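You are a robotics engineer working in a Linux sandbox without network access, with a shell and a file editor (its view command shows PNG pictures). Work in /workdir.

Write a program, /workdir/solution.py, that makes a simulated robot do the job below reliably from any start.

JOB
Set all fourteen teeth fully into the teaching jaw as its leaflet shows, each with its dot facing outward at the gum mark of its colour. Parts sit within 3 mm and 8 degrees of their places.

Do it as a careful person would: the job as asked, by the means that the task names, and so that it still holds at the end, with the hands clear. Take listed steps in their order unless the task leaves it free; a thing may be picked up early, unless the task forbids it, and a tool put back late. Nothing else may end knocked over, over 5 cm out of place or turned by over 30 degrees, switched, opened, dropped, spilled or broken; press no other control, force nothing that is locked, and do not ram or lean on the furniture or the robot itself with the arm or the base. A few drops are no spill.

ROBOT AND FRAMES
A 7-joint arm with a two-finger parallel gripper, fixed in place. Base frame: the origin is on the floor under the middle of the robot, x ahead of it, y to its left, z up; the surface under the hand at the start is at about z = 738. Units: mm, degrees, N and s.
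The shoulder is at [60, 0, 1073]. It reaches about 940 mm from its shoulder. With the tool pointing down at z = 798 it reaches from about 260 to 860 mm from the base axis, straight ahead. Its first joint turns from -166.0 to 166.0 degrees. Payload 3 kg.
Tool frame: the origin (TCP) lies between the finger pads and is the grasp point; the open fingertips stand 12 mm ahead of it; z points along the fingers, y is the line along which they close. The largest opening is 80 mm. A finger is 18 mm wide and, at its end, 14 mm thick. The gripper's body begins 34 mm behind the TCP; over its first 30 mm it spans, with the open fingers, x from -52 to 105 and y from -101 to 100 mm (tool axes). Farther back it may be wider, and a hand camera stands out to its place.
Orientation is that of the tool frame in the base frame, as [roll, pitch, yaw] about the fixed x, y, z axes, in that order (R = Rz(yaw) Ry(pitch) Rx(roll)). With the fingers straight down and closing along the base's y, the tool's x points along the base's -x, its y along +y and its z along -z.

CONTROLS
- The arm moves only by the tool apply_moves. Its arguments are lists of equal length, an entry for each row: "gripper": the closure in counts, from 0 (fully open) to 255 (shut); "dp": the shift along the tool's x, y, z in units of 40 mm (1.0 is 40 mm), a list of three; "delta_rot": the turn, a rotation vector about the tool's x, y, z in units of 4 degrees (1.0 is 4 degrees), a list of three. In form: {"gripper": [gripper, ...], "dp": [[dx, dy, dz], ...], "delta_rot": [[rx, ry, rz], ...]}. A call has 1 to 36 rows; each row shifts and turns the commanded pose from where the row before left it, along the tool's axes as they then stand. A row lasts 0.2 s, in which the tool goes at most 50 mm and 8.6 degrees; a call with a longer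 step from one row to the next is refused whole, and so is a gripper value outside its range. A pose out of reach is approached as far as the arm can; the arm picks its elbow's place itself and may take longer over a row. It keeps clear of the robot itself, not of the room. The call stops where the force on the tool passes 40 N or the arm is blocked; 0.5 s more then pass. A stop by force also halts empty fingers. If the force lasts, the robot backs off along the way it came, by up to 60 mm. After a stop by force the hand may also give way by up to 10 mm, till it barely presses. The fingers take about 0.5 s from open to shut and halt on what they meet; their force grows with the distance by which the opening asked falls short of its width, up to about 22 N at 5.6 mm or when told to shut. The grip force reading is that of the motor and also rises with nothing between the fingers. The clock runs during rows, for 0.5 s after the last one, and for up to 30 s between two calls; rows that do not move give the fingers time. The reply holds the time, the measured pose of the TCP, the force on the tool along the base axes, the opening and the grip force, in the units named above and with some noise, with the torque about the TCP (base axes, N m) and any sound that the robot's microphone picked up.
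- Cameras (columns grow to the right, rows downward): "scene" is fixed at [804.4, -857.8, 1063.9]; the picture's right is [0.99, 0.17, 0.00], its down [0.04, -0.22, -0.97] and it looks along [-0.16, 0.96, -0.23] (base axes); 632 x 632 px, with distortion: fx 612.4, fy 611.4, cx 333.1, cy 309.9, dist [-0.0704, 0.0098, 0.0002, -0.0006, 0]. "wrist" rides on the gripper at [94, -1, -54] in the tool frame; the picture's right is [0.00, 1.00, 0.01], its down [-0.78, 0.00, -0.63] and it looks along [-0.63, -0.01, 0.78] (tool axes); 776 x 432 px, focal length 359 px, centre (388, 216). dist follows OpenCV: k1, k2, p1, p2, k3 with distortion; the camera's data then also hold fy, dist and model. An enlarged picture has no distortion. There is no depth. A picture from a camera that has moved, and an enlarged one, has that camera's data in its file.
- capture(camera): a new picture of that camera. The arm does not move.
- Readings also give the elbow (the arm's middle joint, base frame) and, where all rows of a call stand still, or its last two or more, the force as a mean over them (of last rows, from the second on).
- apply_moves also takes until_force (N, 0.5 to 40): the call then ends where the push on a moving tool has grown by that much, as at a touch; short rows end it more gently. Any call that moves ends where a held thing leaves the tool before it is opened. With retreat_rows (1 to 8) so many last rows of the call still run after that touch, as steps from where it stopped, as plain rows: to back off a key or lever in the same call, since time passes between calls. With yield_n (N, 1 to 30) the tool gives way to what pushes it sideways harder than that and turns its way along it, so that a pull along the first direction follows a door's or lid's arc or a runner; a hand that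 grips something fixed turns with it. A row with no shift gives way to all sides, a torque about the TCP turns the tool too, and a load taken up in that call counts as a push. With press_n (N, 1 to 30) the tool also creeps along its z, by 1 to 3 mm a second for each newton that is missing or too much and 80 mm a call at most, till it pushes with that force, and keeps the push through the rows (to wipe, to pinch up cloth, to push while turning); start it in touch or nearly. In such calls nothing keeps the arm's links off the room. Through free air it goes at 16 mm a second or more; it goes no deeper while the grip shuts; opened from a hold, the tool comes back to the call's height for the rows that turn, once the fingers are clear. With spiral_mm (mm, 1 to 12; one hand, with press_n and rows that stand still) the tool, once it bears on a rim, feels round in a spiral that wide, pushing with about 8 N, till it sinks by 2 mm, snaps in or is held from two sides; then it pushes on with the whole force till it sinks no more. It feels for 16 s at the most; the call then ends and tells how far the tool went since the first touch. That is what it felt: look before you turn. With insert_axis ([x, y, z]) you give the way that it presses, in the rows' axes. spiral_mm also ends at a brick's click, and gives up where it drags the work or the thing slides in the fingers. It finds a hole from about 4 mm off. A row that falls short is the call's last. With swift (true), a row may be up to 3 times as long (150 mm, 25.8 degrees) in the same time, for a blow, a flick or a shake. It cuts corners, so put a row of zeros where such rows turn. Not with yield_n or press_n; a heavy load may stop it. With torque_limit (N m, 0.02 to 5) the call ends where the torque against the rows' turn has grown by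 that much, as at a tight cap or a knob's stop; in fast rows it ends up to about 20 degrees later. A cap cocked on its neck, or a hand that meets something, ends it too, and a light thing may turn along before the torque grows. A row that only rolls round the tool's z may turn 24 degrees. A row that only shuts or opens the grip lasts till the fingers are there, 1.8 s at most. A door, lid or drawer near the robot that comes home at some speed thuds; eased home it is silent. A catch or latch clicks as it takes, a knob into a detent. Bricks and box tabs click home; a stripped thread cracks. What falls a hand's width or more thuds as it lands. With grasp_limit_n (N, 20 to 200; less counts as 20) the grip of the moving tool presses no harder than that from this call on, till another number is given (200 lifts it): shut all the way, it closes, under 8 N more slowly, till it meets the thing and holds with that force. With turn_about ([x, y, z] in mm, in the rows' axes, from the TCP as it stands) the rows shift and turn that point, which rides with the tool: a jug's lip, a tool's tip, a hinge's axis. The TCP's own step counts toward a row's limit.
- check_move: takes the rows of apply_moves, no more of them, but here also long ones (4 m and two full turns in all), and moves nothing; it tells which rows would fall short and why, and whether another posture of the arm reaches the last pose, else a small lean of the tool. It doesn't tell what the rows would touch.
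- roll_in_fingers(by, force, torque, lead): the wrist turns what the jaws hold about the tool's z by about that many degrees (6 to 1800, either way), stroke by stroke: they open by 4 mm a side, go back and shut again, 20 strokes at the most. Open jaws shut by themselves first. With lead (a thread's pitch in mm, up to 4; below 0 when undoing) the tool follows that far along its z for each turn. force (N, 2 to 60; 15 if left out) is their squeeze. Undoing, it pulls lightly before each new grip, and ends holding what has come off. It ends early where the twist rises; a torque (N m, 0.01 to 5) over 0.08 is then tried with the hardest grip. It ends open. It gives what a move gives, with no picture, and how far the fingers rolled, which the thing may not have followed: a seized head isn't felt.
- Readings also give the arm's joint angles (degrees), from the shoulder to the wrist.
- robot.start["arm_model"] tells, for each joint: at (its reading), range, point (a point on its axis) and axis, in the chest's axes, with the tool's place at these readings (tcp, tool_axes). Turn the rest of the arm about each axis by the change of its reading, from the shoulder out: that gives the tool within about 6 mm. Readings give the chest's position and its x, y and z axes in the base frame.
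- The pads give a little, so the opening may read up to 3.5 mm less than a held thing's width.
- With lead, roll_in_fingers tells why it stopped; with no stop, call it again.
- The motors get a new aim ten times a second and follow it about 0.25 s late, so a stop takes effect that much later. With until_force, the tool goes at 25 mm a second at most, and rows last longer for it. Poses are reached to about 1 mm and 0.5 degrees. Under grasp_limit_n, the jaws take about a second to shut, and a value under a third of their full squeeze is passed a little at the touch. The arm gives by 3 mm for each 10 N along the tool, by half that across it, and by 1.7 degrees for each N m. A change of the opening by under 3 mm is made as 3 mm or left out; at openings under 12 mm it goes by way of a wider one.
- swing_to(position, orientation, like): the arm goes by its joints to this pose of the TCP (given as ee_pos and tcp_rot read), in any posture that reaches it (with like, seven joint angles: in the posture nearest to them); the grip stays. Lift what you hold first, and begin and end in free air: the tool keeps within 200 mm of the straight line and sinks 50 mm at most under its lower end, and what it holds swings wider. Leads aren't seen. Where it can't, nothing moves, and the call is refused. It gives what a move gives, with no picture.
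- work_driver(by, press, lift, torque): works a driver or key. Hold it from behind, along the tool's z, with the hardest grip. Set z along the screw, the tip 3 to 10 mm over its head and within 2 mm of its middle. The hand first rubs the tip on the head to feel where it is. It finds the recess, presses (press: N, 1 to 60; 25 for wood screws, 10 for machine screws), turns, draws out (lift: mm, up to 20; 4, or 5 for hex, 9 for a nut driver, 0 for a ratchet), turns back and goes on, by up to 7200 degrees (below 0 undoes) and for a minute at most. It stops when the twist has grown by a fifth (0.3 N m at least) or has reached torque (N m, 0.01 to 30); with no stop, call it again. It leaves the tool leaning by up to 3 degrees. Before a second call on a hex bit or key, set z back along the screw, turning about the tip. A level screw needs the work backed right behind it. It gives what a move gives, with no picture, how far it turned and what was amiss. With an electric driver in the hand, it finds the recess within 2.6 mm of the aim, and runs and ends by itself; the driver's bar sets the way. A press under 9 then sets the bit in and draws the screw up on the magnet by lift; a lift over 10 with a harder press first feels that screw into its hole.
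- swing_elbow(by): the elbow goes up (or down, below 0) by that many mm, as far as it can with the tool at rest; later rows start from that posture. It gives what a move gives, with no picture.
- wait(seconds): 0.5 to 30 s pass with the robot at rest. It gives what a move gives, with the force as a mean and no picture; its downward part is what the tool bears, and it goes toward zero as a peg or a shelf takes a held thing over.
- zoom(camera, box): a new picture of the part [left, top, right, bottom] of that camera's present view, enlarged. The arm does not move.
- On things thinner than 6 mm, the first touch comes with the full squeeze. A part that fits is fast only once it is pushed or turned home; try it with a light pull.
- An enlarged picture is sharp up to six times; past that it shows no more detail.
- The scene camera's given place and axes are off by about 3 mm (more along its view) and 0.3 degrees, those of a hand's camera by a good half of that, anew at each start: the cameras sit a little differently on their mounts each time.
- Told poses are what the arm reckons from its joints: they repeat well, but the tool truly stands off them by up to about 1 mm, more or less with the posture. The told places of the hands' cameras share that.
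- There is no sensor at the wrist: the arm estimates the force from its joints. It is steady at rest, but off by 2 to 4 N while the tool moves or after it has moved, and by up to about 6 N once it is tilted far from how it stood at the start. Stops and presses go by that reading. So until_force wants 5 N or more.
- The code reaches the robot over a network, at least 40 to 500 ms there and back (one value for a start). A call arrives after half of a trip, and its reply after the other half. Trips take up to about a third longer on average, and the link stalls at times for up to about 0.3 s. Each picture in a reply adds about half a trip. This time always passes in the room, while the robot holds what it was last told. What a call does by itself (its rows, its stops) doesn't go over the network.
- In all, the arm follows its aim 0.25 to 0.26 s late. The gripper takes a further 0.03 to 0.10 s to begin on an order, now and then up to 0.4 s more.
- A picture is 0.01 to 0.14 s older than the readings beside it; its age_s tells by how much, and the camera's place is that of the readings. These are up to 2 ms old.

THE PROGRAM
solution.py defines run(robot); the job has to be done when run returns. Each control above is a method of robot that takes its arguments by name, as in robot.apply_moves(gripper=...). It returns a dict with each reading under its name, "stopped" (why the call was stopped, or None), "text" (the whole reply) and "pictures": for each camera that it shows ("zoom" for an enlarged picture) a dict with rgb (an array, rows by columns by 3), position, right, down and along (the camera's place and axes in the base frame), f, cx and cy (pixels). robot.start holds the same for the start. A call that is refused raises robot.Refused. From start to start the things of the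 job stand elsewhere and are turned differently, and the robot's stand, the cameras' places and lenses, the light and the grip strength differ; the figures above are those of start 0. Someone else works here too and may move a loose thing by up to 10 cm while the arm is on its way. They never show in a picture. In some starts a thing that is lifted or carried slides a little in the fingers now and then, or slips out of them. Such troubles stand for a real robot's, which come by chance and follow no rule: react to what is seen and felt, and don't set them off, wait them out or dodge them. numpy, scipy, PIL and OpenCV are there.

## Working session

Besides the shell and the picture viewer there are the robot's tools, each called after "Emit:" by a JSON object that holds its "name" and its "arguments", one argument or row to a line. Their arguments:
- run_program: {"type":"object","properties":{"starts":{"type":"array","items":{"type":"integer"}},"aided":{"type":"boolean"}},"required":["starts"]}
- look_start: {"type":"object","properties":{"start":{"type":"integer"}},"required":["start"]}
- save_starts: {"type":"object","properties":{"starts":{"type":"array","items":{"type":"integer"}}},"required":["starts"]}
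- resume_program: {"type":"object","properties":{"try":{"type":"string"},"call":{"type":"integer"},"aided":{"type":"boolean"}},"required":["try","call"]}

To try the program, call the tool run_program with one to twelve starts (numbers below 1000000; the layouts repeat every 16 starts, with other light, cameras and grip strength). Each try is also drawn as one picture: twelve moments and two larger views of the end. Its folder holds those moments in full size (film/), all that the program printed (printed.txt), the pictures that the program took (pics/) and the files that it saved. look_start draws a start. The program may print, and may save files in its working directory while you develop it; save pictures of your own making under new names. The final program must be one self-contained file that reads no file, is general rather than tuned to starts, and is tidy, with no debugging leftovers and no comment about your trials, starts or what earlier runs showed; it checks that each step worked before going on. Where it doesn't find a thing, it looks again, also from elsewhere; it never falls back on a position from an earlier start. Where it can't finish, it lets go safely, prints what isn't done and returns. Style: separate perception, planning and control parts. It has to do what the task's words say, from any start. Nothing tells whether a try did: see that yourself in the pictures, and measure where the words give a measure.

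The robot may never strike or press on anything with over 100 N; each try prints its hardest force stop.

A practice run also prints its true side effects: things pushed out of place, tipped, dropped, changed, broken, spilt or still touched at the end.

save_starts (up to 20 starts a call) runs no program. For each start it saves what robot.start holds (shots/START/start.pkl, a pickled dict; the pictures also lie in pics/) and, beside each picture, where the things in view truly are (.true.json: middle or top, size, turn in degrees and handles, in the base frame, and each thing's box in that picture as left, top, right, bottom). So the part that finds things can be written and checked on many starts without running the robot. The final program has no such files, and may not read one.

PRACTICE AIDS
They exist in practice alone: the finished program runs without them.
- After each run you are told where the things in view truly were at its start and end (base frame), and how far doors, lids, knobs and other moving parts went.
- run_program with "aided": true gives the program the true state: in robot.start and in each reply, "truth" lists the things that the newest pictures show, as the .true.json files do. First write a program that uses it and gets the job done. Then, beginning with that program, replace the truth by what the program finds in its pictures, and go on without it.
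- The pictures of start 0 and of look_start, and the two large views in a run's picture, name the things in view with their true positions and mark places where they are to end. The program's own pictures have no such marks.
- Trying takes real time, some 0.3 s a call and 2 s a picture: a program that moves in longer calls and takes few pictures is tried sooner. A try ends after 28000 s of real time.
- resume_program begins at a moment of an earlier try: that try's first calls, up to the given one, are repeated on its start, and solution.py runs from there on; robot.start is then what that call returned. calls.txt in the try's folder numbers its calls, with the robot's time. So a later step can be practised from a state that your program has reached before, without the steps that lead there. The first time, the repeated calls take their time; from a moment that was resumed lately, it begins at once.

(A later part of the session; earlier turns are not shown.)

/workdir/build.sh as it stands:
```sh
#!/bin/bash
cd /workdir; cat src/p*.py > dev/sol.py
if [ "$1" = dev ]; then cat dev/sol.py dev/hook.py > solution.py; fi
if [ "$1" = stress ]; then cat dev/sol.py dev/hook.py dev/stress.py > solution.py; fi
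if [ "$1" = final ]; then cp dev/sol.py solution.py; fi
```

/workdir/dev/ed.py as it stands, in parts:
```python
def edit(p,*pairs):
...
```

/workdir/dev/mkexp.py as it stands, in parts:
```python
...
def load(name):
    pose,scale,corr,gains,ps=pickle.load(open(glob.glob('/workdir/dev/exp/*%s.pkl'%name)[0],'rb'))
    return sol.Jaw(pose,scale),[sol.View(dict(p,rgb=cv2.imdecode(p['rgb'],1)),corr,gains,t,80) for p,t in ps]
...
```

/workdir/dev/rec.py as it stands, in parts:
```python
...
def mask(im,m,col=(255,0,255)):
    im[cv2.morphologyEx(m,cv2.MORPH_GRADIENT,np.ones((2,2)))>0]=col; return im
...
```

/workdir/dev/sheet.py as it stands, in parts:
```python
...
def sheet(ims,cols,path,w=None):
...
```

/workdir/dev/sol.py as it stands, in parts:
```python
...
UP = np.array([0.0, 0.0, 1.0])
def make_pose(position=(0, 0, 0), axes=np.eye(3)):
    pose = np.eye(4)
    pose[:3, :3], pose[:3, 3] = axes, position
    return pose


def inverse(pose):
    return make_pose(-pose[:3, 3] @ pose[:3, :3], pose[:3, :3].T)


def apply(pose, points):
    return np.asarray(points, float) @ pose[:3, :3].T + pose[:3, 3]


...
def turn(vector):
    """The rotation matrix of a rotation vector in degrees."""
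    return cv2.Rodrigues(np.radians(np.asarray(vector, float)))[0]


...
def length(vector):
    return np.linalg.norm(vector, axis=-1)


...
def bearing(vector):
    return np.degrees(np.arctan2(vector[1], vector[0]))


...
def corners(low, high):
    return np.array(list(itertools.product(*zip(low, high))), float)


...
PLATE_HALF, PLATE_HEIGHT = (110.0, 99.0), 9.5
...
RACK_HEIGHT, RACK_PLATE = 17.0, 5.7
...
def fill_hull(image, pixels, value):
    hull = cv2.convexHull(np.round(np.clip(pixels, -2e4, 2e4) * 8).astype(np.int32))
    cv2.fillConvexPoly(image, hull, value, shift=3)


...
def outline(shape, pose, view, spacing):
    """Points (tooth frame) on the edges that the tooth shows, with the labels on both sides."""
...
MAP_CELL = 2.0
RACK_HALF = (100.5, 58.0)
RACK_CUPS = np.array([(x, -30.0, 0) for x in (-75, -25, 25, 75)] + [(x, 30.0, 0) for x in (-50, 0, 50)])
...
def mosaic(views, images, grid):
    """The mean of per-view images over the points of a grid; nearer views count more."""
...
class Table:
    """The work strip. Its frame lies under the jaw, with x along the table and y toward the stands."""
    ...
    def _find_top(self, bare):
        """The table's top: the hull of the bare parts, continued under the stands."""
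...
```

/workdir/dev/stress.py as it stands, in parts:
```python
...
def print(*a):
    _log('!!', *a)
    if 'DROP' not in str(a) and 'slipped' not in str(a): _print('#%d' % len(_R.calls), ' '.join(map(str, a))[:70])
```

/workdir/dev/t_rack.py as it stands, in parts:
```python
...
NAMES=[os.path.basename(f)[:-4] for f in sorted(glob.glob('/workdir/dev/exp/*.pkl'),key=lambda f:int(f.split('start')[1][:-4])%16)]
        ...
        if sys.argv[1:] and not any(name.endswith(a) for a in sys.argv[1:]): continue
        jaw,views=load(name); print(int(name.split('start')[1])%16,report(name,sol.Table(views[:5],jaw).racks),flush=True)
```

View /workdir/pics/a.png

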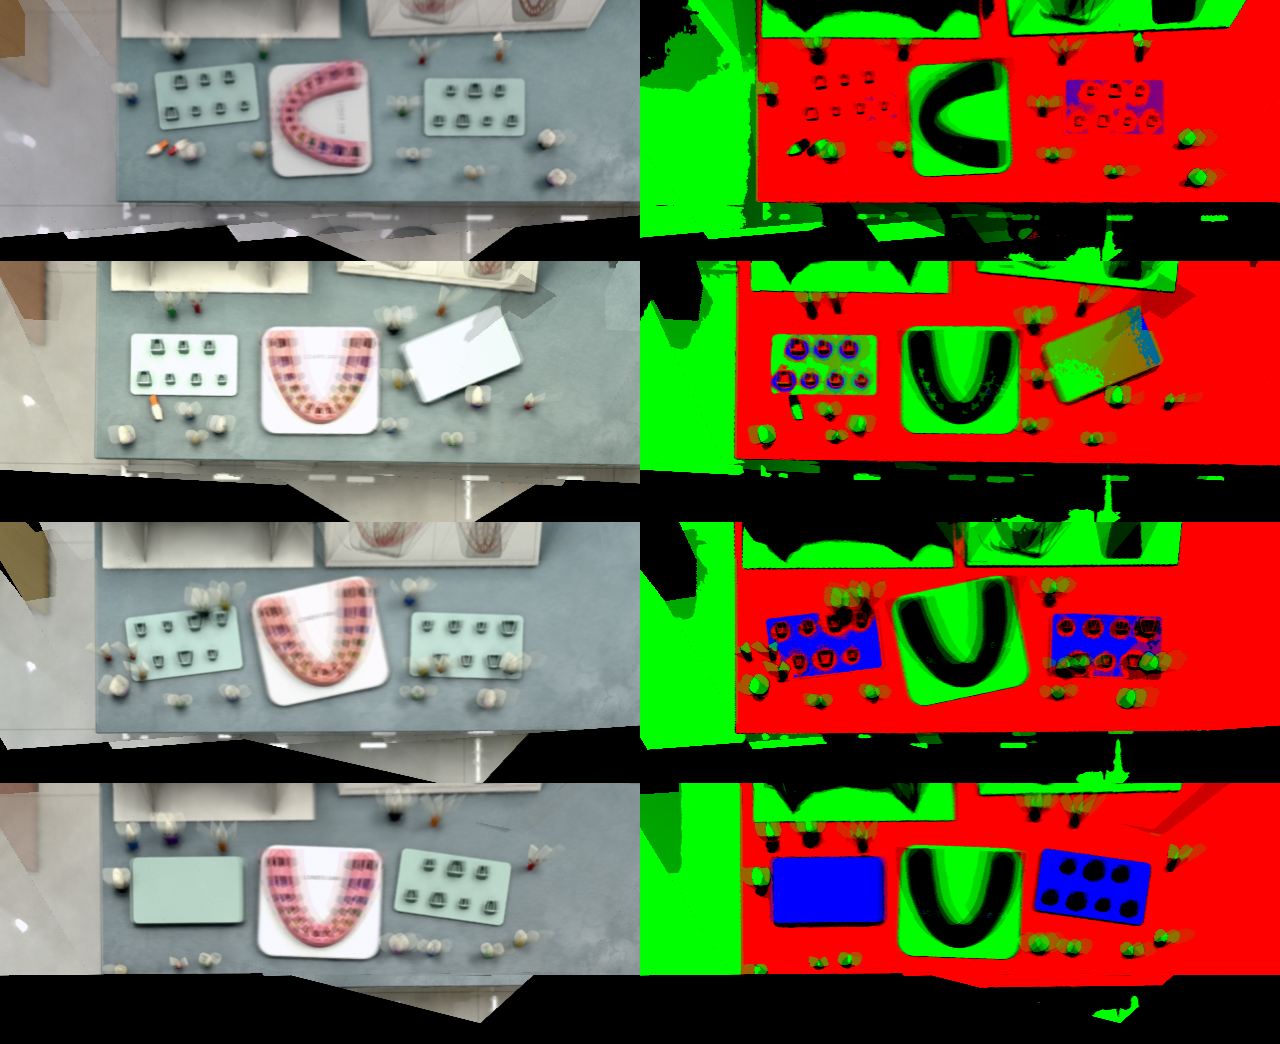

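```bash
cd /workdir && cat src/p7*.py
```

```text
# =============================================================================================
# Planning: reach and clearance
# =============================================================================================

SHOULDER = np.array([60.0, 0.0, 1073.0])
UPPER_ARM, FOREARM, WRIST_BACK, WRIST_SIDE, STRETCH = 326.6, 392.8, 207.0, 88.0, 710.0
TWIST_RANGE = (70.0, 380.0)
ROW_STEP, JOINT_STEP = (45.0, 8.3), 11.0

Posture = namedtuple("Posture", "wrist outward stretch bend")

# The hand behind the fingers as rounded boxes in the tool frame: low, high, radius.
HAND = (((-21, -102, -60), (21, 102, -34), 0), ((-30, -102, -112), (30, 102, -60), 0),
        ((-52, -17, -86), (-30, 17, -43), 0), ((30, -6, -100), (80, 6, -65), 0),
        ((89, -8, -65), (89, 8, -65), 19), ((-26, -80, -132), (26, 80, -132), 20),
        ((0, 0, -250), (0, 0, -165), 58))

# The forearm as balls: their places from the wrist along the fifth and the sixth axis, and their radii.
FOREARM_BALLS = np.array([(0, 0), (0, 85), (-80, 85), (-170, 50), (-230, 0)])
FOREARM_RADII = np.array([58, 62, 45, 55, 62])


def down(heading):
    """The axes of a tool that points straight down, with its camera toward a heading."""
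    return np.stack([towards(heading), towards(heading - 90), -UP], 1)


def posture(position, pointing):
    """How the arm stands, elbow up, for a place of the TCP and a direction of the fingers."""
    knuckle = position - WRIST_BACK * pointing - SHOULDER
    radial = forearm = unit(knuckle * (1, 1, 0))
    across = np.eye(3) - np.outer(pointing, pointing)
    for _ in range(3):
        outward = unit(across @ (forearm + (0.3 + max(-2 * forearm @ across @ radial, 0)) * radial))
        wrist = knuckle - WRIST_SIDE * outward
        stretch, line = length(wrist), unit(wrist)
        cosine = min((stretch ** 2 + FOREARM ** 2 - UPPER_ARM ** 2) / (2 * stretch * FOREARM), 1.0)
        forearm = cosine * line - np.sqrt(1 - cosine ** 2) * unit(UP - line[2] * line)
    return Posture(SHOULDER + wrist, outward, stretch, np.degrees(np.arctan2(forearm @ outward, forearm @ pointing)))


def twist_of(tool, stance=None):
    """The hand's turn on the wrist, counted without a jump across the last joint's range."""
    x, y, _ = (stance or posture(tool[:3, 3], tool[:3, 2])).outward @ tool[:3, :3]
    return (bearing((x, y)) - 45) % 360 + 45


def twisted_tool(position, pointing, twist):
    x = turn(-pointing * twist) @ posture(position, pointing).outward
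    return make_pose(position, np.stack([x, np.cross(pointing, x), pointing], 1))


def strain(tool):
    """A cost that grows toward the limits of the arm, and is infinite beyond them."""
    stance = posture(tool[:3, 3], tool[:3, 2])
    twist = twist_of(tool, stance)
    spare = np.array([(STRETCH - stance.stretch) / 30, (stance.stretch - 190) / 40, (stance.bend + 20) / 10,
                      (twist - TWIST_RANGE[0]) / 20, (TWIST_RANGE[1] - twist) / 20, (length(tool[:2, 3]) - 310) / 40])
    return np.inf if spare.min() < 0 else 15 * np.sum(np.maximum(1 - np.r_[spare, stance.bend / 25], 0) ** 2)


class Linkage:
    """The arm's joints. Along a way the robot turns them as little as it can, so their course can be foretold."""

    def __init__(self, start):
        model, chest = start["arm_model"], make_pose(start["chest position"], np.transpose(start["chest axes"]))
        self.axes, self.pivots = unit(model["axis"] @ chest[:3, :3].T), apply(chest, model["point"])
        self.at, self.tool = np.array(model["at"]), chest @ make_pose(model["tcp"], np.transpose(model["tool_axes"]))
        # The wide margin of the fifth joint keeps the wrist from turning over.
        self.low, self.high = np.transpose(model["range"]) + np.outer((1, -1), (9, 6, 9, 4, 41, 9, 7))

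    def _chain(self, joints):
        frame, axes, pivots = np.eye(4), [], []
        for axis, pivot, angle in zip(self.axes, self.pivots, joints - self.at):
            axes.append(frame[:3, :3] @ axis)
            pivots.append(apply(frame, pivot))
            frame = frame @ turned(np.eye(4), turn(axis * angle), pivot)
        return frame @ self.tool, axes, pivots

    def forward(self, joints):
        """The tool's pose, and how it changes with each joint."""
        tool, axes, pivots = self._chain(joints)
        return tool, np.c_[np.radians(np.cross(axes, tool[:3, 3] - pivots)), axes].T

    def forearm(self, joints):
        _, axes, pivots = self._chain(joints)
        return pivots[5] + FOREARM_BALLS @ axes[4:6]

    def solve(self, joints, goal, free=1):
        for _ in range(3):
            tool, jacobian = self.forward(joints)
            miss = np.r_[goal[:3, 3] - tool[:3, 3], turn_vector(goal[:3, :3] @ tool[:3, :3].T)]
            joints = joints + np.linalg.pinv(jacobian * free) @ miss
        return joints

    def excess(self, joints, room=None):
        """By how much each joint is nearer to its end than it should be, and the forearm to the things of a room."""
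        crowding = (26 - room.forearm_room(self.forearm(joints))) / 3 if room else 0
        return np.maximum(np.r_[np.maximum(self.low - joints, joints - self.high), crowding], 0)

    def paced(self, joints, poses, slack=2.5, room=None):
        """A way, without its start, in rows that suit every joint; None if one would whirl or the excess would grow."""
        rows, least = poses[:1], self.excess(joints, room)
        for pose in in_rows(poses):
            before, joints = joints, self.solve(joints, pose)
            haste, excess = np.abs(joints - before).max() / JOINT_STEP, self.excess(joints, room)
            least = np.minimum(least, excess)
            if haste > 4 or (excess > least + slack).any():
                return None
            rows += even_steps(rows[-1], pose, *ROW_STEP, max(haste, 1))
        return rows[1:]

    def straightening(self, joints):
        """Postures, a little apart and all with the tool where it is, that bring the elbow upright."""
        tool, postures = self.forward(joints)[0], []
        for third in np.linspace(joints[2], 0, int(abs(joints[2]) / 3) + 2)[1:]:
            before, joints = joints, self.solve(np.r_[joints[:2], third, joints[3:]], tool, np.arange(7) != 2)
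            if (self.excess(joints) > self.excess(before)).any() or np.abs(joints - before).max() > JOINT_STEP:
                break
            postures.append(joints)
        return postures[::-6][::-1]


def in_rows(poses):
    """A way, without its start, in steps that one row can make."""
    return [pose for a, b in zip(poses, poses[1:]) for pose in even_steps(a, b, *ROW_STEP)]


def box_points(low, high, step):
    return np.array(list(itertools.product(*(np.linspace(a, b, int(np.ceil((b - a) / step)) + 1)
                                             for a, b in zip(low, high)))))


def box_distances(points, boxes):
    """For each box, its least distance from some points."""
    low, high = (np.array([box[end] for box in boxes], float)[:, None] for end in (0, 1))
    beyond = np.maximum(low - points, points - high)
    return (length(np.maximum(beyond, 0)) + np.minimum(beyond.max(2), 0)).min(1, initial=1e3)


def rim_points(half, z):
    points = box_points((-half[0], -half[1], z), (half[0], half[1], z), 5)
    return points[(np.abs(points[:, :2]) > np.subtract(half, 0.1)).any(1)]


def gum_points():
    top, flank = (ndimage.zoom(gum_sections(grown), (5, 4, 1), order=1) for grown in (0, GUM_BULGE))
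    wall = np.vstack([flank[:, 0], flank[:, -1], flank[0], flank[-1]])
    return np.vstack([top.reshape(-1, 3)] + [wall - UP * depth for depth in (2, 9, 16)])


GUM_POINTS = gum_points()
CUP_POINTS = np.array([RACK_CUP_RADIUS * share * towards(angle) + UP * (RACK_HEIGHT - depth)
                       for share, depth, step in ((0.4, 0, 90), (1, 0, 30), (1, 6, 45))
                       for angle in range(0, 360, step)])
HAND_POINTS, HAND_RADII = map(np.concatenate, zip(*(
    (points := box_points(low, high, 52), np.full(len(points), radius)) for low, high, radius in HAND)))


class Room:
    """All that the hand has to keep clear of: the table, the stands, the jaw, the racks and some teeth."""

    def __init__(self, table, jaw, teeth):
        self.table, self.jaw, self.teeth = table, jaw, teeth
        scale, clouds = jaw.scale, [jaw.place(GUM_POINTS)]
        base = shifted(jaw.pose, -UP * GUM_HEIGHT * scale)
        self.slabs = [(base, np.multiply(PLATE_HALF, scale), PLATE_HEIGHT * scale)]
        for rack in table.racks:
            thickness = RACK_HEIGHT if rack.overturned else RACK_PLATE
            self.slabs.append((rack.pose, np.multiply(RACK_HALF, scale), thickness * scale))
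            clouds += [apply(rack.pose, (CUP_POINTS + cup) * scale) for cup in RACK_CUPS]
        clouds += [apply(pose, rim_points(half, height)) for pose, half, height in self.slabs]
        self.points = np.vstack(clouds + [tooth.points[::2] for tooth in teeth])

    def floor(self, points):
        """The height of the table, or of the plate that lies on it, under some points."""
        heights = [height * (np.abs((points - pose[:3, 3]) @ pose[:3, :2]) < half).all(-1)
                   for pose, half, height in self.slabs]
        return self.table.z + np.max(heights, 0)

    def finger_room(self, tool, gap):
        boxes = finger_boxes(gap)
        near = self.points[length(self.points - tool[:3, 3]) < gap / 2 + 65]
        return box_distances(apply(inverse(tool), near), boxes).min()

    def tip_room(self, tool, gap):
        tips = apply(tool, np.vstack([corners(*box) for box in finger_boxes(gap)[:2]]))
        return (tips[:, 2] - self.floor(tips)).min()

    def hand_room(self, tool):
        """The clearance of the hand behind the fingers; the stands, being less well known, count as nearer."""
        points = np.vstack([apply(tool, HAND_POINTS), posture(tool[:3, 3], tool[:3, 2]).wrist])
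        radii = np.r_[HAND_RADII, 72]
        room = (np.minimum(points[:, 2] - self.floor(points), self.table.stand_distance(points) - 5) - radii).min()
        if room > 0:
            near = apply(inverse(tool), self.points[self.points[:, 2] > (points[:, 2] - radii).min() - 25])
            near = near[(near[:, 2] < -10) & (np.abs(near[:, :2]) < 135).all(1)]
            room = min(room, (box_distances(near, HAND) - [radius for _, _, radius in HAND]).min())
        return room

    def forearm_room(self, balls):
        things = length(balls[:, None] - self.points[::3]).min(1)
        gaps = things, balls[:, 2] - self.floor(balls), self.table.stand_distance(balls) + 8
        return (np.min(gaps, 0) - FOREARM_RADII).min()

    def cost(self, tool, gap, snug=False):
        """How awkward a pose is, infinite if it can't be taken. Snug fingers may graze seated teeth."""
        cost = strain(tool)
        for room, least, ample, weight in ((lambda: self.tip_room(tool, gap), 1.0, 2.0, 2),
                                           (lambda: self.hand_room(tool), 3.0, 15.0, 30),
                                           (lambda: self.finger_room(tool, gap) + 2.5 * snug, 1.2, 5.0, 30)):
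            if cost < np.inf:
                spare = (room() - least) / (ample - least)
                cost += np.inf if spare < 0 else weight * max(1 - spare, 0) ** 2
        return cost

    def passable(self, tool, gap, load=None, margin=12.0):
        """Whether the hand, and the points of a load in the tool frame, pass a pose with room to spare."""
        if posture(tool[:3, 3], tool[:3, 2]).stretch > STRETCH + 2 or self.hand_room(tool) < margin / 2:
            return False
        if load is not None:
            points = apply(tool, load)
            under = self.points[length((self.points - points.mean(0))[:, :2]) < 25 + margin]
            if points[:, 2].min() < under[:, 2].max(initial=self.floor(points).max()) + margin / 2:
                return False
        return min(self.tip_room(tool, gap), self.finger_room(tool, gap)) > margin

    def hides(self, eye, point):
        """Whether something stands in the line of sight."""
        way, offsets = unit(eye - point), self.points - point
        along = offsets @ way
        return ((along > 12) & (length(offsets - along[:, None] * way) < 6)).any()


def cheapest(options, extra_cost, limit=np.inf):
    """Yields (cost, item) for (base cost, item) options, cheapest first, working out as few extra costs as it can."""
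    heap = [(cost, index, False, item) for index, (cost, item) in enumerate(options)]
    heapq.heapify(heap)
    while heap and heap[0][0] < limit:
        cost, index, complete, item = heapq.heappop(heap)
        if complete:
            yield cost, item
        else:
            heapq.heappush(heap, (cost + extra_cost(item), index, True, item))


# =============================================================================================
# Planning: routes and viewpoints
# =============================================================================================

LEVELS = (70, 95, 120, 145, 180)


def between(start, goal, step=35.0):
    """Poses along a straight line, turning the way that the wrist can; the start is left out."""
    twists = twist_of(start), twist_of(goal)
    sweep = abs(twists[1] - twists[0]) + angle_between(start[:3, 2], goal[:3, 2])
    count = int(np.ceil(max(length(goal[:3, 3] - start[:3, 3]) / step, sweep / 7.5, 1)))
    mixes = [(start + (goal - start) * t, np.interp(t, (0, 1), twists)) for t in np.arange(1, count) / count]
    return [twisted_tool(mix[:3, 3], unit(mix[:3, 2]), twist) for mix, twist in mixes] + [goal]


def lowered(room, poses, start, goal, gap, load):
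    """A way that takes a load no higher than the things under it call for."""
    def least_height(pose):
        height = pose[2, 3]
        while (height > room.table.z + LEVELS[0] + 5
               and room.passable(shifted(pose, UP * (height - 10 - pose[2, 3])), gap, load, 16)):
            height -= 10
        return height

    needed = ndimage.maximum_filter1d([start[2, 3] + 20, *map(least_height, poses), goal[2, 3]], 3)[1:-1]
    order = np.arange(len(poses))
    heights = (needed - 12 * np.abs(order[:, None] - order)).max(1)
    return [shifted(pose, UP * min(height - pose[2, 3], 0)) for pose, height in zip(poses, heights)]


def route(room, start, goal, gap, load=None):
    """Poses that lead up from the start, across and down to the goal, as low as is safe; None if there is no way."""
    table = room.table
    front = -table.frame[:3, 1]

    def drawn_back(pose, distance):
        x, y, _ = table.local(pose[:3, 3])
        return shifted(pose, front * max(y + distance - np.interp(x, table.xs, table.feet), 0))

    for margin, distance, height in itertools.product((12, 5), (0, 90, 140, 190), LEVELS):
        over = [shifted(pose, UP * max(table.z + height - pose[2, 3], 0)) for pose in (start, goal)]
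        stops = [over[0], drawn_back(over[0], distance), drawn_back(over[1], distance), over[1]]
        for turning in (None, 1, 2):
            way = list(stops)
            if turning:
                way.insert(2, make_pose(stops[turning][:3, 3], stops[3 - turning][:3, :3]))
            across = [pose for a, b in zip(way, way[1:]) if not np.allclose(a, b) for pose in between(a, b, 25)]
            if all(room.passable(pose, gap, load, margin) for pose in across[:-1]):
                across = over[:1] + across if load is None else lowered(room, over[:1] + across, start, goal, gap, load)
                return between(start, across[0]) + across[1:] + between(across[-1], goal)
    return None


Camera = namedtuple("Camera", "mount half_view")


def viewpoints(room, camera, start, target, heading, distance, radius=32.0):
    """Yields tool poses from which the hand camera sees a target, preferring to look from a heading."""
    outward, twist = unit((target - SHOULDER) * (1, 1, 0)), twist_of(start)
    options = []
    choices = itertools.product(range(-160, 181, 20), (47, 36, 58, 24), (0, 18, 34), (0, 25, -25))
    for swing, slope, lean, skew in choices:
        axes = least_turn(-UP, np.tan(np.radians(lean)) * outward - UP) @ down(heading + swing + skew)
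        eye = target + distance * unit(np.tan(np.radians(slope)) * towards(heading + swing) + UP)
        cost = abs(swing) / 2 + (slope - 47) ** 2 / 15 + lean / 4 + abs(skew) / 5
        options.append((cost, make_pose(eye - axes @ camera.mount[:3, 3], axes)))

    def extra_cost(tool):
        x, y, z = apply(inverse(tool @ camera.mount), target)
        if z < 0 or ((np.abs([x, y]) + radius) / z > camera.half_view).any():
            return np.inf
        cost, eye = strain(tool), apply(tool, camera.mount[:3, 3])
        if cost == np.inf or not room.table.in_sight(eye, target) or not room.passable(tool, 80, margin=20):
            return np.inf
        return cost + 25 * room.hides(eye, target - UP * 10) + abs(twist_of(tool) - twist) / 20

    return (tool for _, tool in cheapest(options, extra_cost))


def jaw_viewpoints(room, camera, heading, pitch):
    """Yields tool poses of one orientation in which the camera aims at the jaw, the nearest first."""
    axes = down(heading) @ turn((0, pitch, 0))
    for distance in range(190, 400, 30):
        tool = make_pose(room.jaw.pose[:3, 3] - axes @ apply(camera.mount, UP * distance), axes)
        if tool[2, 3] > room.table.z + 115 and strain(tool) < np.inf and room.passable(tool, 80, margin=30):
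            yield tool


def hover_over(room, tool, rise):
    """A tool pose raised by at least so much, and till the fingers can open fully."""
    tool = shifted(tool, UP * rise)
    while min(room.finger_room(tool, gap) for gap in (0, 40, 80)) < 9:
        tool = shifted(tool, UP * 4)
    return tool
```

```bash
cd /workdir && cat src/p0*.py | sed -n 1,110p; grep -n "RACK_" src/*.py | cut -c1-170
```

```text
"""Sets the fourteen teeth into the teaching jaw, in the order of its leaflet.

Shapes      what the teeth, the jaw and the hand look like
Perception  finds the jaw, the leaflet stands, the racks and each tooth's pose in the pictures
Planning    reach, clearance, and the choice of grasps, regrasps and viewpoints
Control     moves the arm, picks, inserts, checks each step and recovers

Lengths are in mm, angles in degrees, poses are 4x4 matrices in the base frame.
"""
import heapq
import itertools
from collections import namedtuple
from functools import cached_property

import cv2
import numpy as np
from scipy import ndimage
from scipy.optimize import least_squares
from scipy.spatial import cKDTree
from scipy.spatial.transform import Rotation

# =============================================================================================
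# Geometry
# =============================================================================================

UP = np.array([0.0, 0.0, 1.0])


def make_pose(position=(0, 0, 0), axes=np.eye(3)):
    pose = np.eye(4)
    pose[:3, :3], pose[:3, 3] = axes, position
    return pose


def inverse(pose):
    return make_pose(-pose[:3, 3] @ pose[:3, :3], pose[:3, :3].T)


def apply(pose, points):
    return np.asarray(points, float) @ pose[:3, :3].T + pose[:3, 3]


def shifted(pose, by):
    return make_pose(pose[:3, 3] + by, pose[:3, :3])


def turn(vector):
    """The rotation matrix of a rotation vector in degrees."""
    return cv2.Rodrigues(np.radians(np.asarray(vector, float)))[0]


def turn_vector(axes):
    return Rotation.from_matrix(axes).as_rotvec(degrees=True)


def turned(pose, axes, pivot):
    return make_pose(pivot + axes @ (pose[:3, 3] - pivot), axes @ pose[:3, :3])


def even_steps(start, goal, shift, angle, least=1):
    """Poses that lead straight from a start to a goal, in steps no longer than given."""
    way, swing = goal[:3, 3] - start[:3, 3], turn_vector(start[:3, :3].T @ goal[:3, :3])
    count = int(np.ceil(max(length(way) / shift, length(swing) / angle, least)))
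    return [make_pose(start[:3, 3] + t * way, start[:3, :3] @ turn(t * swing)) for t in np.arange(1, count + 1) / count]


def length(vector):
    return np.linalg.norm(vector, axis=-1)


def unit(vector):
    return vector / np.maximum(length(vector), 1e-9)[..., None]


def angle_between(a, b):
    return np.degrees(np.arctan2(length(np.cross(a, b)), np.dot(a, b)))


def least_turn(a, b):
    """The least rotation that takes direction a to direction b."""
    axis = np.cross(a, b)
    if length(axis) < 1e-9:
        axis = np.cross(a, [0.8, 0.6, 0.0])
    return turn(unit(axis) * angle_between(a, b))


def bearing(vector):
    return np.degrees(np.arctan2(vector[1], vector[0]))


def towards(angle):
    return np.array([np.cos(np.radians(angle)), np.sin(np.radians(angle)), 0.0])


def wrap(angle):
    return (angle + 180.0) % 360.0 - 180.0


def tilt_of(pose):
    return angle_between(pose[:3, 2], UP)


def ramp(value, zero, one):
    return np.clip((value - zero) / (one - zero), 0.0, 1.0)


def corners(low, high):
    return np.array(list(itertools.product(*zip(low, high))), float)


src/p1_shapes.py:53:RACK_HEIGHT, RACK_PLATE = 17.0, 5.7
src/p5_table.py:6:RACK_HALF = (100.5, 58.0)
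src/p5_table.py:7:RACK_CUPS = np.array([(x, -30.0, 0) for x in (-75, -25, 25, 75)] + [(x, 30.0, 0) for x in (-50, 0, 50)])
src/p5_table.py:8:RACK_CUP_RADIUS = 12.5
src/p5_table.py:108:        mint = mosaic(views, maps, self.grid + UP * RACK_PLATE * self.scale)[..., 2]
src/p5_table.py:111:        rectangle = corners((-RACK_HALF[0], -RACK_HALF[1], 0), (*RACK_HALF, 0)) * self.scale / MAP_CELL
src/p5_table.py:124:            filled[(np.abs(local[..., :2]) < np.add(RACK_HALF, 8)).all(-1)] = 0
src/p5_table.py:126:            plain = [np.mean([mint[length(local - way * cup) < 11].mean() for cup in RACK_CUPS]) for way in (1, -1)]
src/p7_room.py:153:CUP_POINTS = np.array([RACK_CUP_RADIUS * share * towards(angle) + UP * (RACK_HEIGHT - depth)
src/p7_room.py:169:            thickness = RACK_HEIGHT if rack.overturned else RACK_PLATE
src/p7_room.py:170:            self.slabs.append((rack.pose, np.multiply(RACK_HALF, scale), thickness * scale))
src/p7_room.py:171:            clouds += [apply(rack.pose, (CUP_POINTS + cup) * scale) for cup in RACK_CUPS]
```

```bash
cd /workdir && export OMP_NUM_THREADS=1 && cat dev/ed.py && cat > dev/t_tab.py <<'EOF'
"""Table geometry in base frame per run, for consistency within a layout"""
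from t_rack import *
for name in NAMES:
    jaw,views=load(name); t=sol.Table(views[:5],jaw); r,c=np.nonzero(t.top)
    print('%2d %-14s yaw %.0f front %4.0f left %4.0f right %4.0f feet'%(int(name.split('start')[1])%16,name,sol.bearing(t.frame[:3,0]),t.ys[r.min()],t.xs[c.min()],t.xs[c.max()]),np.interp(range(-400,601,125),t.xs,t.feet).round().astype(int),flush=True)
EOF
python dev/t_tab.py > /tmp/tab_old.txt; python - <<'EOF'
import sys; sys.path.insert(0,'dev')
from ed import edit
edit('p5','''    """For each view, three maps: bare table, cream card and mint-green rack."""''','''    """For each view, three maps: bare table, cream card, and the brightness against the table's."""''',
'''        rack = (shade > 1.35) & (hue[..., 0] < -0.07) & (hue[..., 1] < 0.06)
''','',
''' & (shade < 1.7) & ~rack''',''' & (shade < 1.7)''',
'''np.dstack([bare, card, rack])''','''np.dstack([bare, card, np.log(shade + 0.05)])''',
('''        plate = np.multiply(PLATE_HALF''','''        self.to_edge ='''),'''        vacant = ~self._under(jaw.pose, PLATE_HALF)
        self.racks = [rack for overturned in (False, True) for rack in self._find_racks(views, maps, vacant, overturned)]
        for rack in self.racks:
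            vacant &= ~self._under(rack.pose, RACK_HALF)
        self.feet = self._find_feet(bare, card * vacant)
        self.top = self._find_top((bare > 0.5) & (self.ys[:, None] < self.feet))
''',
'''    def _find_feet(''','''    def _under(self, pose, half):
        """The cells that a rectangle covers, with a little to spare."""
        return (np.abs(apply(inverse(pose), self.grid)[..., :2]) < np.multiply(half, self.scale) + 4).all(-1)

    def _find_feet(''',
('''    def _find_racks(''','''    def local('''),'''    def _best_outline(self, inflow):
        """(share, pose) of the rack-sized rectangle that is lighter inside along the greatest share of its outline."""
        rectangle = corners((-RACK_HALF[0], -RACK_HALF[1], 0), (*RACK_HALF, 0)) * self.scale / MAP_CELL
        half, matches = int(62 * self.scale), []
        for yaw in range(180):
            template = np.zeros((2 * half + 1,) * 2, np.float32)
            fill_hull(template, (rectangle @ turn(UP * yaw).T)[:, :2] + half, 0.5 / np.ptp(rectangle, axis=0).sum())
            _, share, _, (u, v) = cv2.minMaxLoc(cv2.matchTemplate(inflow, template, cv2.TM_CCORR))
            matches.append((share, make_pose(self.grid[v + half, u + half], self.frame[:3, :3] @ turn(UP * yaw))))
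        return max(matches, key=lambda match: match[0])

    def _find_racks(self, views, maps, vacant, overturned):
        """Yields the racks that lie one way up. The cups show as dark spots; an overturned rack shows none."""
        level = UP * (RACK_HEIGHT if overturned else RACK_PLATE) * self.scale
        bare, _, light = cv2.split(mosaic(views, maps, self.grid + level))
        slope = np.dstack(np.gradient(ndimage.gaussian_filter(light, 1)))
        slope *= (vacant * (ndimage.maximum_filter(bare, 13) > 0.5) / np.hypot(length(slope), 0.05))[..., None]
        inflow = -np.gradient(slope[..., 0], axis=0) - np.gradient(slope[..., 1], axis=1)
        for _ in range(3):
            share, pose = self._best_outline(inflow)
            inflow[self._under(pose, RACK_HALF)] = 0
            local = apply(inverse(pose), self.grid) / self.scale
            spots = [np.median([light[length(local - way * cup) < 14].std() for cup in RACK_CUPS]) for way in (1, -1)]
            DEBUG.append('%.2f/%.2f,%.2f' % (share, *sorted(spots)))
            if share > 0.55 and (max(spots) < 0.12) == overturned:
                yield Rack(pose @ make_pose(axes=turn(UP * 180 * np.argmax(spots))), overturned)

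''',
'''Rack = namedtuple''','''DEBUG = []
Rack = namedtuple''')
EOF
./build.sh; sed -i 's/sol.Table(views\[:5\],jaw).racks),flush=True)/sol.Table(views[:5],jaw).racks),*getattr(sol,"DEBUG",[])[-6:],flush=True)/' dev/t_rack.py; time python dev/t_rack.py | cut -c1-160 | sed 's/_start/:/'
```

```text
def edit(p,*pairs):
    p=__import__('glob').glob('/workdir/src/'+p+'*')[0] if '/' not in p else p
    s=open(p).read()
    for a,b in zip(pairs[::2],pairs[1::2]):
        if isinstance(a,tuple):
            assert s.count(a[0])==1,(p,a[0],s.count(a[0])); i=s.index(a[0]); j=s.index(a[1],i+1) if a[1] else len(s); s=s[:i]+b+s[j:]
        else:
            assert s.count(a)==1,(p,a,s.count(a)); s=s.replace(a,b)
    open(p,'w').write(s)
0 010:0     n2  1.3   +0 -- |  0.3   +0 -- 0.92/0.11,0.21 0.91/0.07,0.25 0.45/0.01,0.01 0.76/0.08,0.32 0.73/0.09,0.30 0.50/0.01,0.01
0 017:3008  n2  1.4   +1 -- |  0.2   -0 -- 0.88/0.10,0.22 0.87/0.10,0.26 0.46/0.01,0.01 0.68/0.08,0.34 0.66/0.09,0.32 0.53/0.01,0.01
0 016:2000  n2  1.5   -0 -- |  0.1   +1 -- 0.83/0.07,0.25 0.81/0.09,0.25 0.46/0.02,0.02 0.64/0.07,0.34 0.58/0.09,0.32 0.51/0.02,0.02
0 018:4000  n2  1.2   -0 -- |  0.6   -0 -- 0.81/0.07,0.20 0.78/0.10,0.20 0.48/0.01,0.01 0.59/0.07,0.28 0.54/0.01,0.01 0.51/0.08,0.26
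0 011:16    n2  1.6   -0 -- |  0.1   -0 -- 0.92/0.09,0.25 0.91/0.07,0.25 0.46/0.01,0.01 0.75/0.08,0.34 0.71/0.09,0.34 0.52/0.01,0.01
1 015:1009  n2  1.1   -1 -- |  1.2   -1 -- 0.90/0.07,0.22 0.70/0.13,0.22 0.38/0.01,0.01 0.73/0.08,0.29 0.57/0.18,0.29 0.40/0.02,0.03
1 017:3009  n2  1.1   -1 -- |  2.3   +0 -- 0.84/0.07,0.26 0.63/0.14,0.24 0.46/0.01,0.02 0.62/0.08,0.31 0.51/0.18,0.31 0.49/0.02,0.03
1 015:17    n2  0.8   -1 -- |  1.7   -1 -- 0.81/0.07,0.26 0.63/0.13,0.25 0.49/0.01,0.02 0.57/0.08,0.33 0.49/0.20,0.34 0.42/0.01,0.03
1 018:4001  n2  0.3   -1 -- |  1.7   +0 -- 0.90/0.07,0.25 0.73/0.13,0.26 0.40/0.01,0.01 0.71/0.09,0.33 0.59/0.20,0.34 0.40/0.02,0.03
2 016:2002  n2  2.7   +0 oO |  1.3   +0 -- 0.89/0.00,0.00 0.84/0.09,0.25 0.38/0.04,0.08 0.92/0.00,0.00 0.60/0.08,0.31 0.35/0.04,0.05
2 010:2     n2  1.5   +0 oO |  2.2   +0 -- 0.90/0.00,0.00 0.85/0.07,0.20 0.35/0.05,0.05 0.92/0.00,0.00 0.63/0.07,0.27 0.34/0.01,0.01
2 018:4002  n2  3.7 +180 oO |  3.3   -0 -- 0.88/0.00,0.00 0.79/0.07,0.25 0.43/0.05,0.07 0.90/0.00,0.00 0.55/0.05,0.31 0.36/0.03,0.03
2 015:1042  n2  1.1 -180 oO |  0.8   +0 -- 0.92/0.00,0.00 0.89/0.07,0.26 0.36/0.03,0.04 0.94/0.00,0.00 0.66/0.08,0.33 0.35/0.01,0.02
3 016:2003  n2  1.8   -1 -- |  1.1   +0 -- 0.83/0.13,0.19 0.81/0.12,0.19 0.34/0.22,0.23 0.61/0.08,0.27 0.56/0.08,0.27 0.43/0.10,0.11
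3 011:19    n2  1.5   -1 -- |  0.5   +0 -- 0.81/0.10,0.21 0.76/0.11,0.19 0.35/0.17,0.17 0.58/0.07,0.28 0.48/0.09,0.27 0.45/0.08,0.08
3 018:4003  n2  1.4   -1 -- |  0.2   +0 -- 0.88/0.12,0.22 0.83/0.12,0.20 0.34/0.24,0.25 0.65/0.08,0.30 0.58/0.09,0.30 0.46/0.09,0.09
3 015:19    n2  1.5   -1 -- |  0.6   +0 -- 0.81/0.10,0.20 0.75/0.11,0.20 0.36/0.17,0.17 0.58/0.07,0.27 0.48/0.08,0.27 0.45/0.09,0.09
3 017:3011  n2  1.2   -1 -- |  0.5   +0 -- 0.76/0.13,0.22 0.71/0.12,0.21 0.40/0.18,0.20 0.54/0.07,0.30 0.44/0.09,0.09 0.44/0.09,0.30
4 016:2004  n2  0.9   +0 -- |  0.5   +0 -- 0.87/0.11,0.25 0.68/0.09,0.31 0.38/0.27,0.28 0.58/0.14,0.34 0.51/0.12,0.36 0.44/0.10,0.17
4 018:4004  n2  2.1   -0 -- |  1.0   -0 -- 0.69/0.10,0.20 0.55/0.09,0.25 0.33/0.03,0.08 0.46/0.08,0.08 0.43/0.06,0.14 0.43/0.06,0.10
4 015:1012  n2  1.5   +0 -- |  0.9   +0 -- 0.67/0.11,0.24 0.56/0.08,0.27 0.47/0.13,0.14 0.44/0.09,0.09 0.44/0.07,0.09 0.36/0.11,0.32
4 017:3012  n1 MISSED         |  1.7   -0 -- 0.67/0.10,0.24 0.54/0.08,0.28 0.41/0.05,0.07 0.43/0.11,0.35 0.41/0.10,0.19 0.38/0.10,0.33
5 017:3013  n2  2.0 +180 oO |  2.2   +1 -- 0.89/0.00,0.00 0.81/0.08,0.21 0.49/0.02,0.02 0.94/0.00,0.00 0.55/0.08,0.26 0.53/0.02,0.02
5 011:21    n2  0.7 +180 oO |  1.8   +1 -- 0.88/0.00,0.00 0.79/0.10,0.24 0.47/0.09,0.09 0.92/0.00,0.00 0.49/0.09,0.31 0.45/0.09,0.11
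5 015:1029  n2  1.5   -0 oO |  0.8   -0 -- 0.88/0.00,0.00 0.75/0.08,0.22 0.45/0.06,0.07 0.92/0.00,0.00 0.45/0.08,0.28 0.42/0.08,0.09
5 018:4005  n2  1.1   +0 oO |  1.0   +0 -- 0.90/0.00,0.00 0.76/0.08,0.23 0.46/0.06,0.07 0.91/0.00,0.00 0.49/0.08,0.29 0.43/0.08,0.09
6 011:22    n2  1.3   +0 -- |  1.3   -1 -- 0.74/0.13,0.22 0.71/0.09,0.24 0.46/0.04,0.05 0.53/0.12,0.33 0.51/0.07,0.31 0.44/0.07,0.09
6 017:3014  n2  1.0   +0 -- |  1.4   -1 -- 0.76/0.17,0.21 0.75/0.10,0.22 0.46/0.06,0.07 0.54/0.11,0.31 0.53/0.08,0.28 0.43/0.07,0.08
6 016:2006  n2  1.5   +0 -- |  1.0   -1 -- 0.88/0.16,0.22 0.84/0.08,0.24 0.48/0.07,0.08 0.69/0.08,0.29 0.66/0.11,0.32 0.46/0.09,0.09
6 018:4006  n2  1.8   +0 -- |  1.1   -1 -- 0.73/0.14,0.23 0.71/0.09,0.24 0.46/0.03,0.03 0.50/0.07,0.30 0.48/0.09,0.32 0.43/0.07,0.14
7 017:3015  n2  0.6   -0 -- |  0.2   -0 -- 0.73/0.10,0.21 0.63/0.06,0.23 0.39/0.02,0.02 0.43/0.10,0.29 0.41/0.08,0.14 0.39/0.24,0.27
7 018:4007  n2  1.0   -0 -- |  0.3   -0 -- 0.84/0.12,0.23 0.73/0.07,0.27 0.40/0.07,0.07 0.57/0.10,0.33 0.50/0.08,0.34 0.46/0.07,0.13
7 015:1015  n2  1.0   -0 -- |  0.2   -0 -- 0.81/0.12,0.23 0.76/0.08,0.26 0.38/0.02,0.03 0.56/0.12,0.34 0.49/0.08,0.34 0.44/0.08,0.13
7 010:7     n2  1.1   -0 -- |  0.5   -0 -- 0.81/0.11,0.24 0.72/0.07,0.24 0.38/0.02,0.03 0.53/0.11,0.30 0.47/0.23,0.27 0.44/0.09,0.13
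8 018:4008  n2  0.7   -1 -- |  0.8   +0 -- 0.82/0.11,0.21 0.79/0.08,0.25 0.43/0.11,0.11 0.56/0.08,0.30 0.52/0.09,0.32 0.42/0.02,0.05
8 016:2008  n2  1.3   -1 -- |  0.2   +0 -- 0.81/0.09,0.19 0.80/0.09,0.23 0.46/0.01,0.03 0.54/0.08,0.29 0.53/0.07,0.31 0.45/0.02,0.03
8 017:3016  n2  2.3   -1 -- |  0.7   +0 -- 0.92/0.10,0.20 0.89/0.09,0.22 0.41/0.10,0.10 0.73/0.08,0.30 0.70/0.08,0.31 0.37/0.11,0.14
8 011:24    n2  0.3   -1 -- |  1.5   +0 -- 0.83/0.09,0.19 0.81/0.08,0.21 0.42/0.07,0.10 0.59/0.08,0.27 0.55/0.07,0.28 0.40/0.13,0.14
9 016:2009  n2  1.3   -1 -- |  0.9   +0 -- 0.81/0.12,0.20 0.79/0.11,0.24 0.45/0.08,0.09 0.54/0.08,0.34 0.50/0.14,0.30 0.45/0.06,0.07
9 017:3017  n2  0.5   +0 -- |  1.4   +0 -- 0.82/0.10,0.26 0.80/0.14,0.23 0.48/0.11,0.15 0.56/0.09,0.36 0.52/0.10,0.33 0.48/0.10,0.11
9 018:4009  n2  0.7   +0 -- |  0.2   +0 -- 0.76/0.09,0.19 0.74/0.10,0.17 0.43/0.08,0.09 0.52/0.07,0.28 0.46/0.17,0.25 0.42/0.05,0.06
9 011:25    n2  1.0   +0 -- |  0.5   +0 -- 0.73/0.09,0.22 0.71/0.11,0.20 0.46/0.07,0.09 0.51/0.25,0.32 0.47/0.17,0.30 0.44/0.07,0.09
9 015:1049  n2  0.4   -1 -- |  0.6   +0 -- 0.74/0.12,0.23 0.71/0.12,0.22 0.40/0.08,0.11 0.51/0.27,0.33 0.46/0.07,0.23 0.44/0.06,0.07
10 016:2010  n2  0.6   -0 -- |  1.4   -0 -- 0.88/0.11,0.24 0.84/0.09,0.24 0.39/0.03,0.09 0.66/0.24,0.30 0.64/0.08,0.30 0.38/0.03,0.04
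10 015:1002  n2  1.2   -0 -- |  3.5   -0 -- 0.86/0.10,0.23 0.81/0.11,0.25 0.34/0.25,0.28 0.62/0.21,0.30 0.55/0.08,0.31 0.38/0.05,0.06
10 010:10    n2  0.7   -0 -- |  1.5   -0 -- 0.86/0.12,0.23 0.82/0.09,0.28 0.36/0.03,0.15 0.64/0.21,0.30 0.56/0.08,0.33 0.37/0.05,0.06
10 018:4010  n2  0.5   -0 -- |  1.1   -0 -- 0.86/0.09,0.19 0.80/0.09,0.22 0.37/0.02,0.04 0.64/0.21,0.26 0.58/0.07,0.27 0.35/0.03,0.03
11 016:2011  n2  1.2   +0 -- |  0.9   +0 -- 0.85/0.13,0.19 0.80/0.07,0.24 0.46/0.09,0.09 0.68/0.09,0.28 0.62/0.09,0.30 0.43/0.08,0.12
11 011:27    n2  2.1   +0 -- |  0.5   -1 -- 0.82/0.12,0.27 0.78/0.09,0.30 0.46/0.08,0.10 0.57/0.09,0.38 0.53/0.10,0.34 0.45/0.09,0.12
12 011:28    n2  0.1   +0 -- |  2.3   +0 oO 0.91/0.00,0.00 0.86/0.11,0.22 0.40/0.03,0.05 0.94/0.00,0.00 0.60/0.09,0.32 0.46/0.03,0.03
12 017:3020  n2  0.5   +0 -- |  2.4   -1 oO 0.91/0.00,0.00 0.84/0.13,0.23 0.41/0.04,0.04 0.93/0.00,0.00 0.55/0.14,0.33 0.50/0.03,0.04
12 015:1036  n2  1.9   +0 -- |  2.8   +0 oO 0.91/0.00,0.00 0.88/0.11,0.22 0.40/0.04,0.05 0.94/0.00,0.00 0.67/0.09,0.32 0.38/0.04,0.04
12 016:2012  n2  1.0   +0 -- |  1.8   +0 oO 0.92/0.00,0.00 0.87/0.11,0.21 0.36/0.03,0.09 0.95/0.00,0.00 0.66/0.09,0.30 0.47/0.02,0.03
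13 017:3021  n2  1.6   +0 -- |  0.8   +0 -- 0.91/0.10,0.22 0.87/0.08,0.24 0.49/0.09,0.09 0.69/0.08,0.30 0.68/0.09,0.32 0.49/0.09,0.12
13 015:1005  n2  1.4   +0 -- |  0.4   +0 -- 0.90/0.10,0.24 0.86/0.09,0.25 0.49/0.09,0.10 0.67/0.09,0.31 0.65/0.10,0.35 0.48/0.07,0.14
13 010:13    n2  1.1   -1 -- |  0.8   +0 -- 0.76/0.12,0.23 0.74/0.06,0.24 0.47/0.06,0.07 0.52/0.09,0.33 0.50/0.09,0.30 0.47/0.03,0.05
14 011:30    n2  1.1   +0 -- |  1.8   +0 -- 0.81/0.12,0.22 0.66/0.11,0.25 0.47/0.08,0.11 0.50/0.20,0.32 0.47/0.13,0.33 0.45/0.09,0.10
14 016:2014  n2  0.9   +0 -- |  1.3   +0 -- 0.81/0.11,0.23 0.68/0.10,0.21 0.47/0.08,0.09 0.50/0.10,0.32 0.49/0.10,0.30 0.46/0.06,0.11
15 017:3023  n2  0.4   -1 -- |  0.5   +0 -- 0.92/0.13,0.18 0.91/0.10,0.21 0.46/0.09,0.09 0.78/0.09,0.27 0.76/0.15,0.27 0.44/0.07,0.10
15 010:15    n2  0.9   +0 -- |  1.2   +0 -- 0.87/0.12,0.21 0.85/0.11,0.24 0.47/0.06,0.10 0.64/0.09,0.32 0.62/0.17,0.30 0.46/0.06,0.09
15 016:2015  n2  0.7   -1 -- |  0.9   +0 -- 0.85/0.13,0.20 0.85/0.12,0.24 0.47/0.07,0.08 0.62/0.09,0.32 0.58/0.16,0.31 0.44/0.08,0.09
15 015:1007  n2  1.3   +0 -- |  1.0   +0 -- 0.85/0.15,0.20 0.83/0.13,0.24 0.46/0.08,0.09 0.62/0.08,0.30 0.60/0.18,0.30 0.45/0.07,0.10
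15 018:4015  n2  1.2   +0 -- |  0.1   +0 -- 0.88/0.16,0.20 0.86/0.12,0.25 0.46/0.08,0.09 0.67/0.11,0.32 0.63/0.23,0.29 0.46/0.08,0.10
real	3m22.140s
user	3m21.262s
sys	0m1.531s
```

```bash
cd /workdir && export OMP_NUM_THREADS=1 && python - <<'EOF'
import sys; sys.path.insert(0,'dev')
from ed import edit
edit('p5','''            DEBUG.append('%.2f/%.2f,%.2f' % (share, *sorted(spots)))
            if share > 0.55 and''','''            if share + max(spots) > 0.7 and''','DEBUG = []\n','',
'''        self.racks = [rack for overturned in (False, True) for rack in self._find_racks(views, maps, vacant, overturned)]
''','''        self.racks = [*self._find_racks(views, maps, vacant, False), *self._find_racks(views, maps, vacant, True)]
''','for _ in range(3):\n            share','for _ in range(2):\n            share')
EOF
./build.sh; (python dev/t_rack.py > /tmp/rack_new.txt &) ; python dev/t_tab.py > /tmp/tab_new.txt; sleep 5; grep -c " n2 " /tmp/rack_new.txt; grep -v " n2 " /tmp/rack_new.txt; grep -c MISSED /tmp/rack_new.txt; diff /tmp/tab_old.txt /tmp/tab_new.txt | grep '^[<>]' | sort -k3,3 -s | cut -c1-130 | head -30; echo; awk '{$2=""; print}' /tmp/tab_new.txt | cut -c1-110 | awk 'NR%2==0' | head -34
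```

```text
63
0
< 13 010_start13    yaw -42 front -198 left -444 right  638 feet [141 141 141 141 177 160 139 131 131]
> 13 010_start13    yaw -43 front -190 left -446 right  638 feet [133 135 139 139 179 163 145 137 137]
< 13 015_start1005  yaw -43 front -172 left -444 right  638 feet [133 135 137 139 179 161 145 139 137]
> 13 015_start1005  yaw -42 front -172 left -444 right  638 feet [139 139 139 139 177 158 139 133 291]
<  5 015_start1029  yaw -47 front -162 left -460 right  638 feet [149 145 141 139 163 153 139 135 135]
>  5 015_start1029  yaw -48 front -158 left -458 right  638 feet [141 139 137 137 165 156 145 143 143]
< 12 015_start1036  yaw -44 front -162 left -440 right  638 feet [167 169 169 171 225 229 229 233 233]
> 12 015_start1036  yaw -45 front -162 left -442 right  638 feet [161 163 167 171 227 231 235 239 239]
<  9 015_start1049  yaw -51 front -206 left -450 right  638 feet [139 139 135 135 143 151 155 159 159]
>  9 015_start1049  yaw -50 front -206 left -452 right  638 feet [147 143 139 137 143 147 149 151 151]
<  9 017_start3017  yaw -50 front -198 left -452 right  638 feet [145 141 137 136 139 145 149 149 149]
>  9 017_start3017  yaw -51 front -200 left -448 right  638 feet [137 137 135 135 141 149 155 157 157]
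< 15 018_start4015  yaw -44 front -202 left -452 right  638 feet [133 133 133 133 151 155 161 165 165]
> 15 018_start4015  yaw -43 front -204 left -454 right  638 feet [139 139 135 135 149 153 155 157 157]

0  yaw -47 front -162 left -408 right 638 feet [169 169 169 169 172 177 183 187 251]
0  yaw -47 front -162 left -408 right 638 feet [171 169 169 169 173 179 183 187 251]
1  yaw -40 front -150 left -466 right 638 feet [187 187 187 187 203 203 205 205 205]
1  yaw -40 front -150 left -466 right 638 feet [189 189 187 189 205 205 205 205 205]
2  yaw -4 front -160 left -454 right 638 feet [199 193 187 185 215 198 181 173 173]
2  yaw -6 front -160 left -452 right 638 feet [187 185 183 183 219 205 191 187 187]
3  yaw -43 front -194 left -436 right 638 feet [145 145 143 143 165 172 179 187 187]
3  yaw -43 front -192 left -436 right 638 feet [147 145 145 143 163 173 179 187 187]
3  yaw -43 front -192 left -436 right 638 feet [149 147 145 145 165 173 181 189 189]
4  yaw -44 front -178 left -452 right 638 feet [153 155 153 155 159 159 159 161 161]
4  yaw -44 front -146 left -450 right 638 feet [153 153 153 155 157 159 157 159 159]
5  yaw -47 front -152 left -460 right 638 feet [149 145 141 139 163 153 139 135 135]
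5  yaw -47 front -182 left -460 right 638 feet [149 145 141 139 163 153 139 135 135]
6  yaw -48 front -200 left -458 right 638 feet [137 135 133 133 143 151 161 171 171]
6  yaw -48 front -200 left -458 right 638 feet [135 135 133 133 143 151 159 169 278]
7  yaw -41 front -184 left -464 right 638 feet [145 149 149 152 201 203 205 205 205]
7  yaw -40 front -188 left -464 right 638 feet [153 153 151 152 199 197 197 197 197]
8  yaw -48 front -148 left -458 right 638 feet [181 183 183 183 179 165 152 143 143]
8  yaw -48 front -148 left -458 right 638 feet [181 181 181 181 177 165 151 143 143]
9  yaw -51 front -200 left -448 right 638 feet [137 137 135 135 141 149 155 157 157]
9  yaw -51 front -206 left -450 right 638 feet [139 140 137 137 145 151 155 159 159]
10  yaw -49 front -172 left -446 right 638 feet [159 159 157 157 159 159 159 161 161]
10  yaw -49 front -172 left -446 right 638 feet [159 161 157 157 157 159 159 161 161]
11  yaw -50 front -192 left -430 right 638 feet [145 145 143 143 161 163 161 163 163]
12  yaw -43 front -168 left -440 right 638 feet [173 173 173 171 223 223 223 225 225]
12  yaw -45 front -162 left -442 right 638 feet [161 163 167 171 227 231 235 239 239]
13  yaw -42 front -200 left -444 right 638 feet [141 141 141 139 177 159 139 129 129]
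13  yaw -43 front -190 left -446 right 638 feet [133 135 139 139 179 163 145 137 137]
14  yaw -48 front -186 left -436 right 638 feet [137 139 141 143 171 169 165 165 165]
15  yaw -41 front -206 left -458 right 638 feet [151 145 139 135 145 145 143 143 143]
15  yaw -44 front -202 left -452 right 638 feet [131 133 133 133 151 157 159 165 165]
```

```bash
cd /workdir && export OMP_NUM_THREADS=1 && cat > /tmp/t.py <<'EOF'
import sys; sys.path.insert(0,'/workdir/dev')
from t_rack import *
ims=[]
sol.Table._find_racks=lambda *a: []
for name in ['start2004','start1012','start21','start4005','start3017','start4015','start3021','start3014']:
    jaw,views=load(name); views=views[:5]; t=sol.Table(views,jaw)
    m=sol.mosaic(views,[v.rgb for v in views],t.grid).clip(0,255).astype(np.uint8)
    mask(m,t.top.astype(np.uint8)); ims.append(m[::-1][150:-30].copy())
sheet(ims,2,'/workdir/pics/a.png',640)
EOF
python /tmp/t.py
```

```text
(no output)
```

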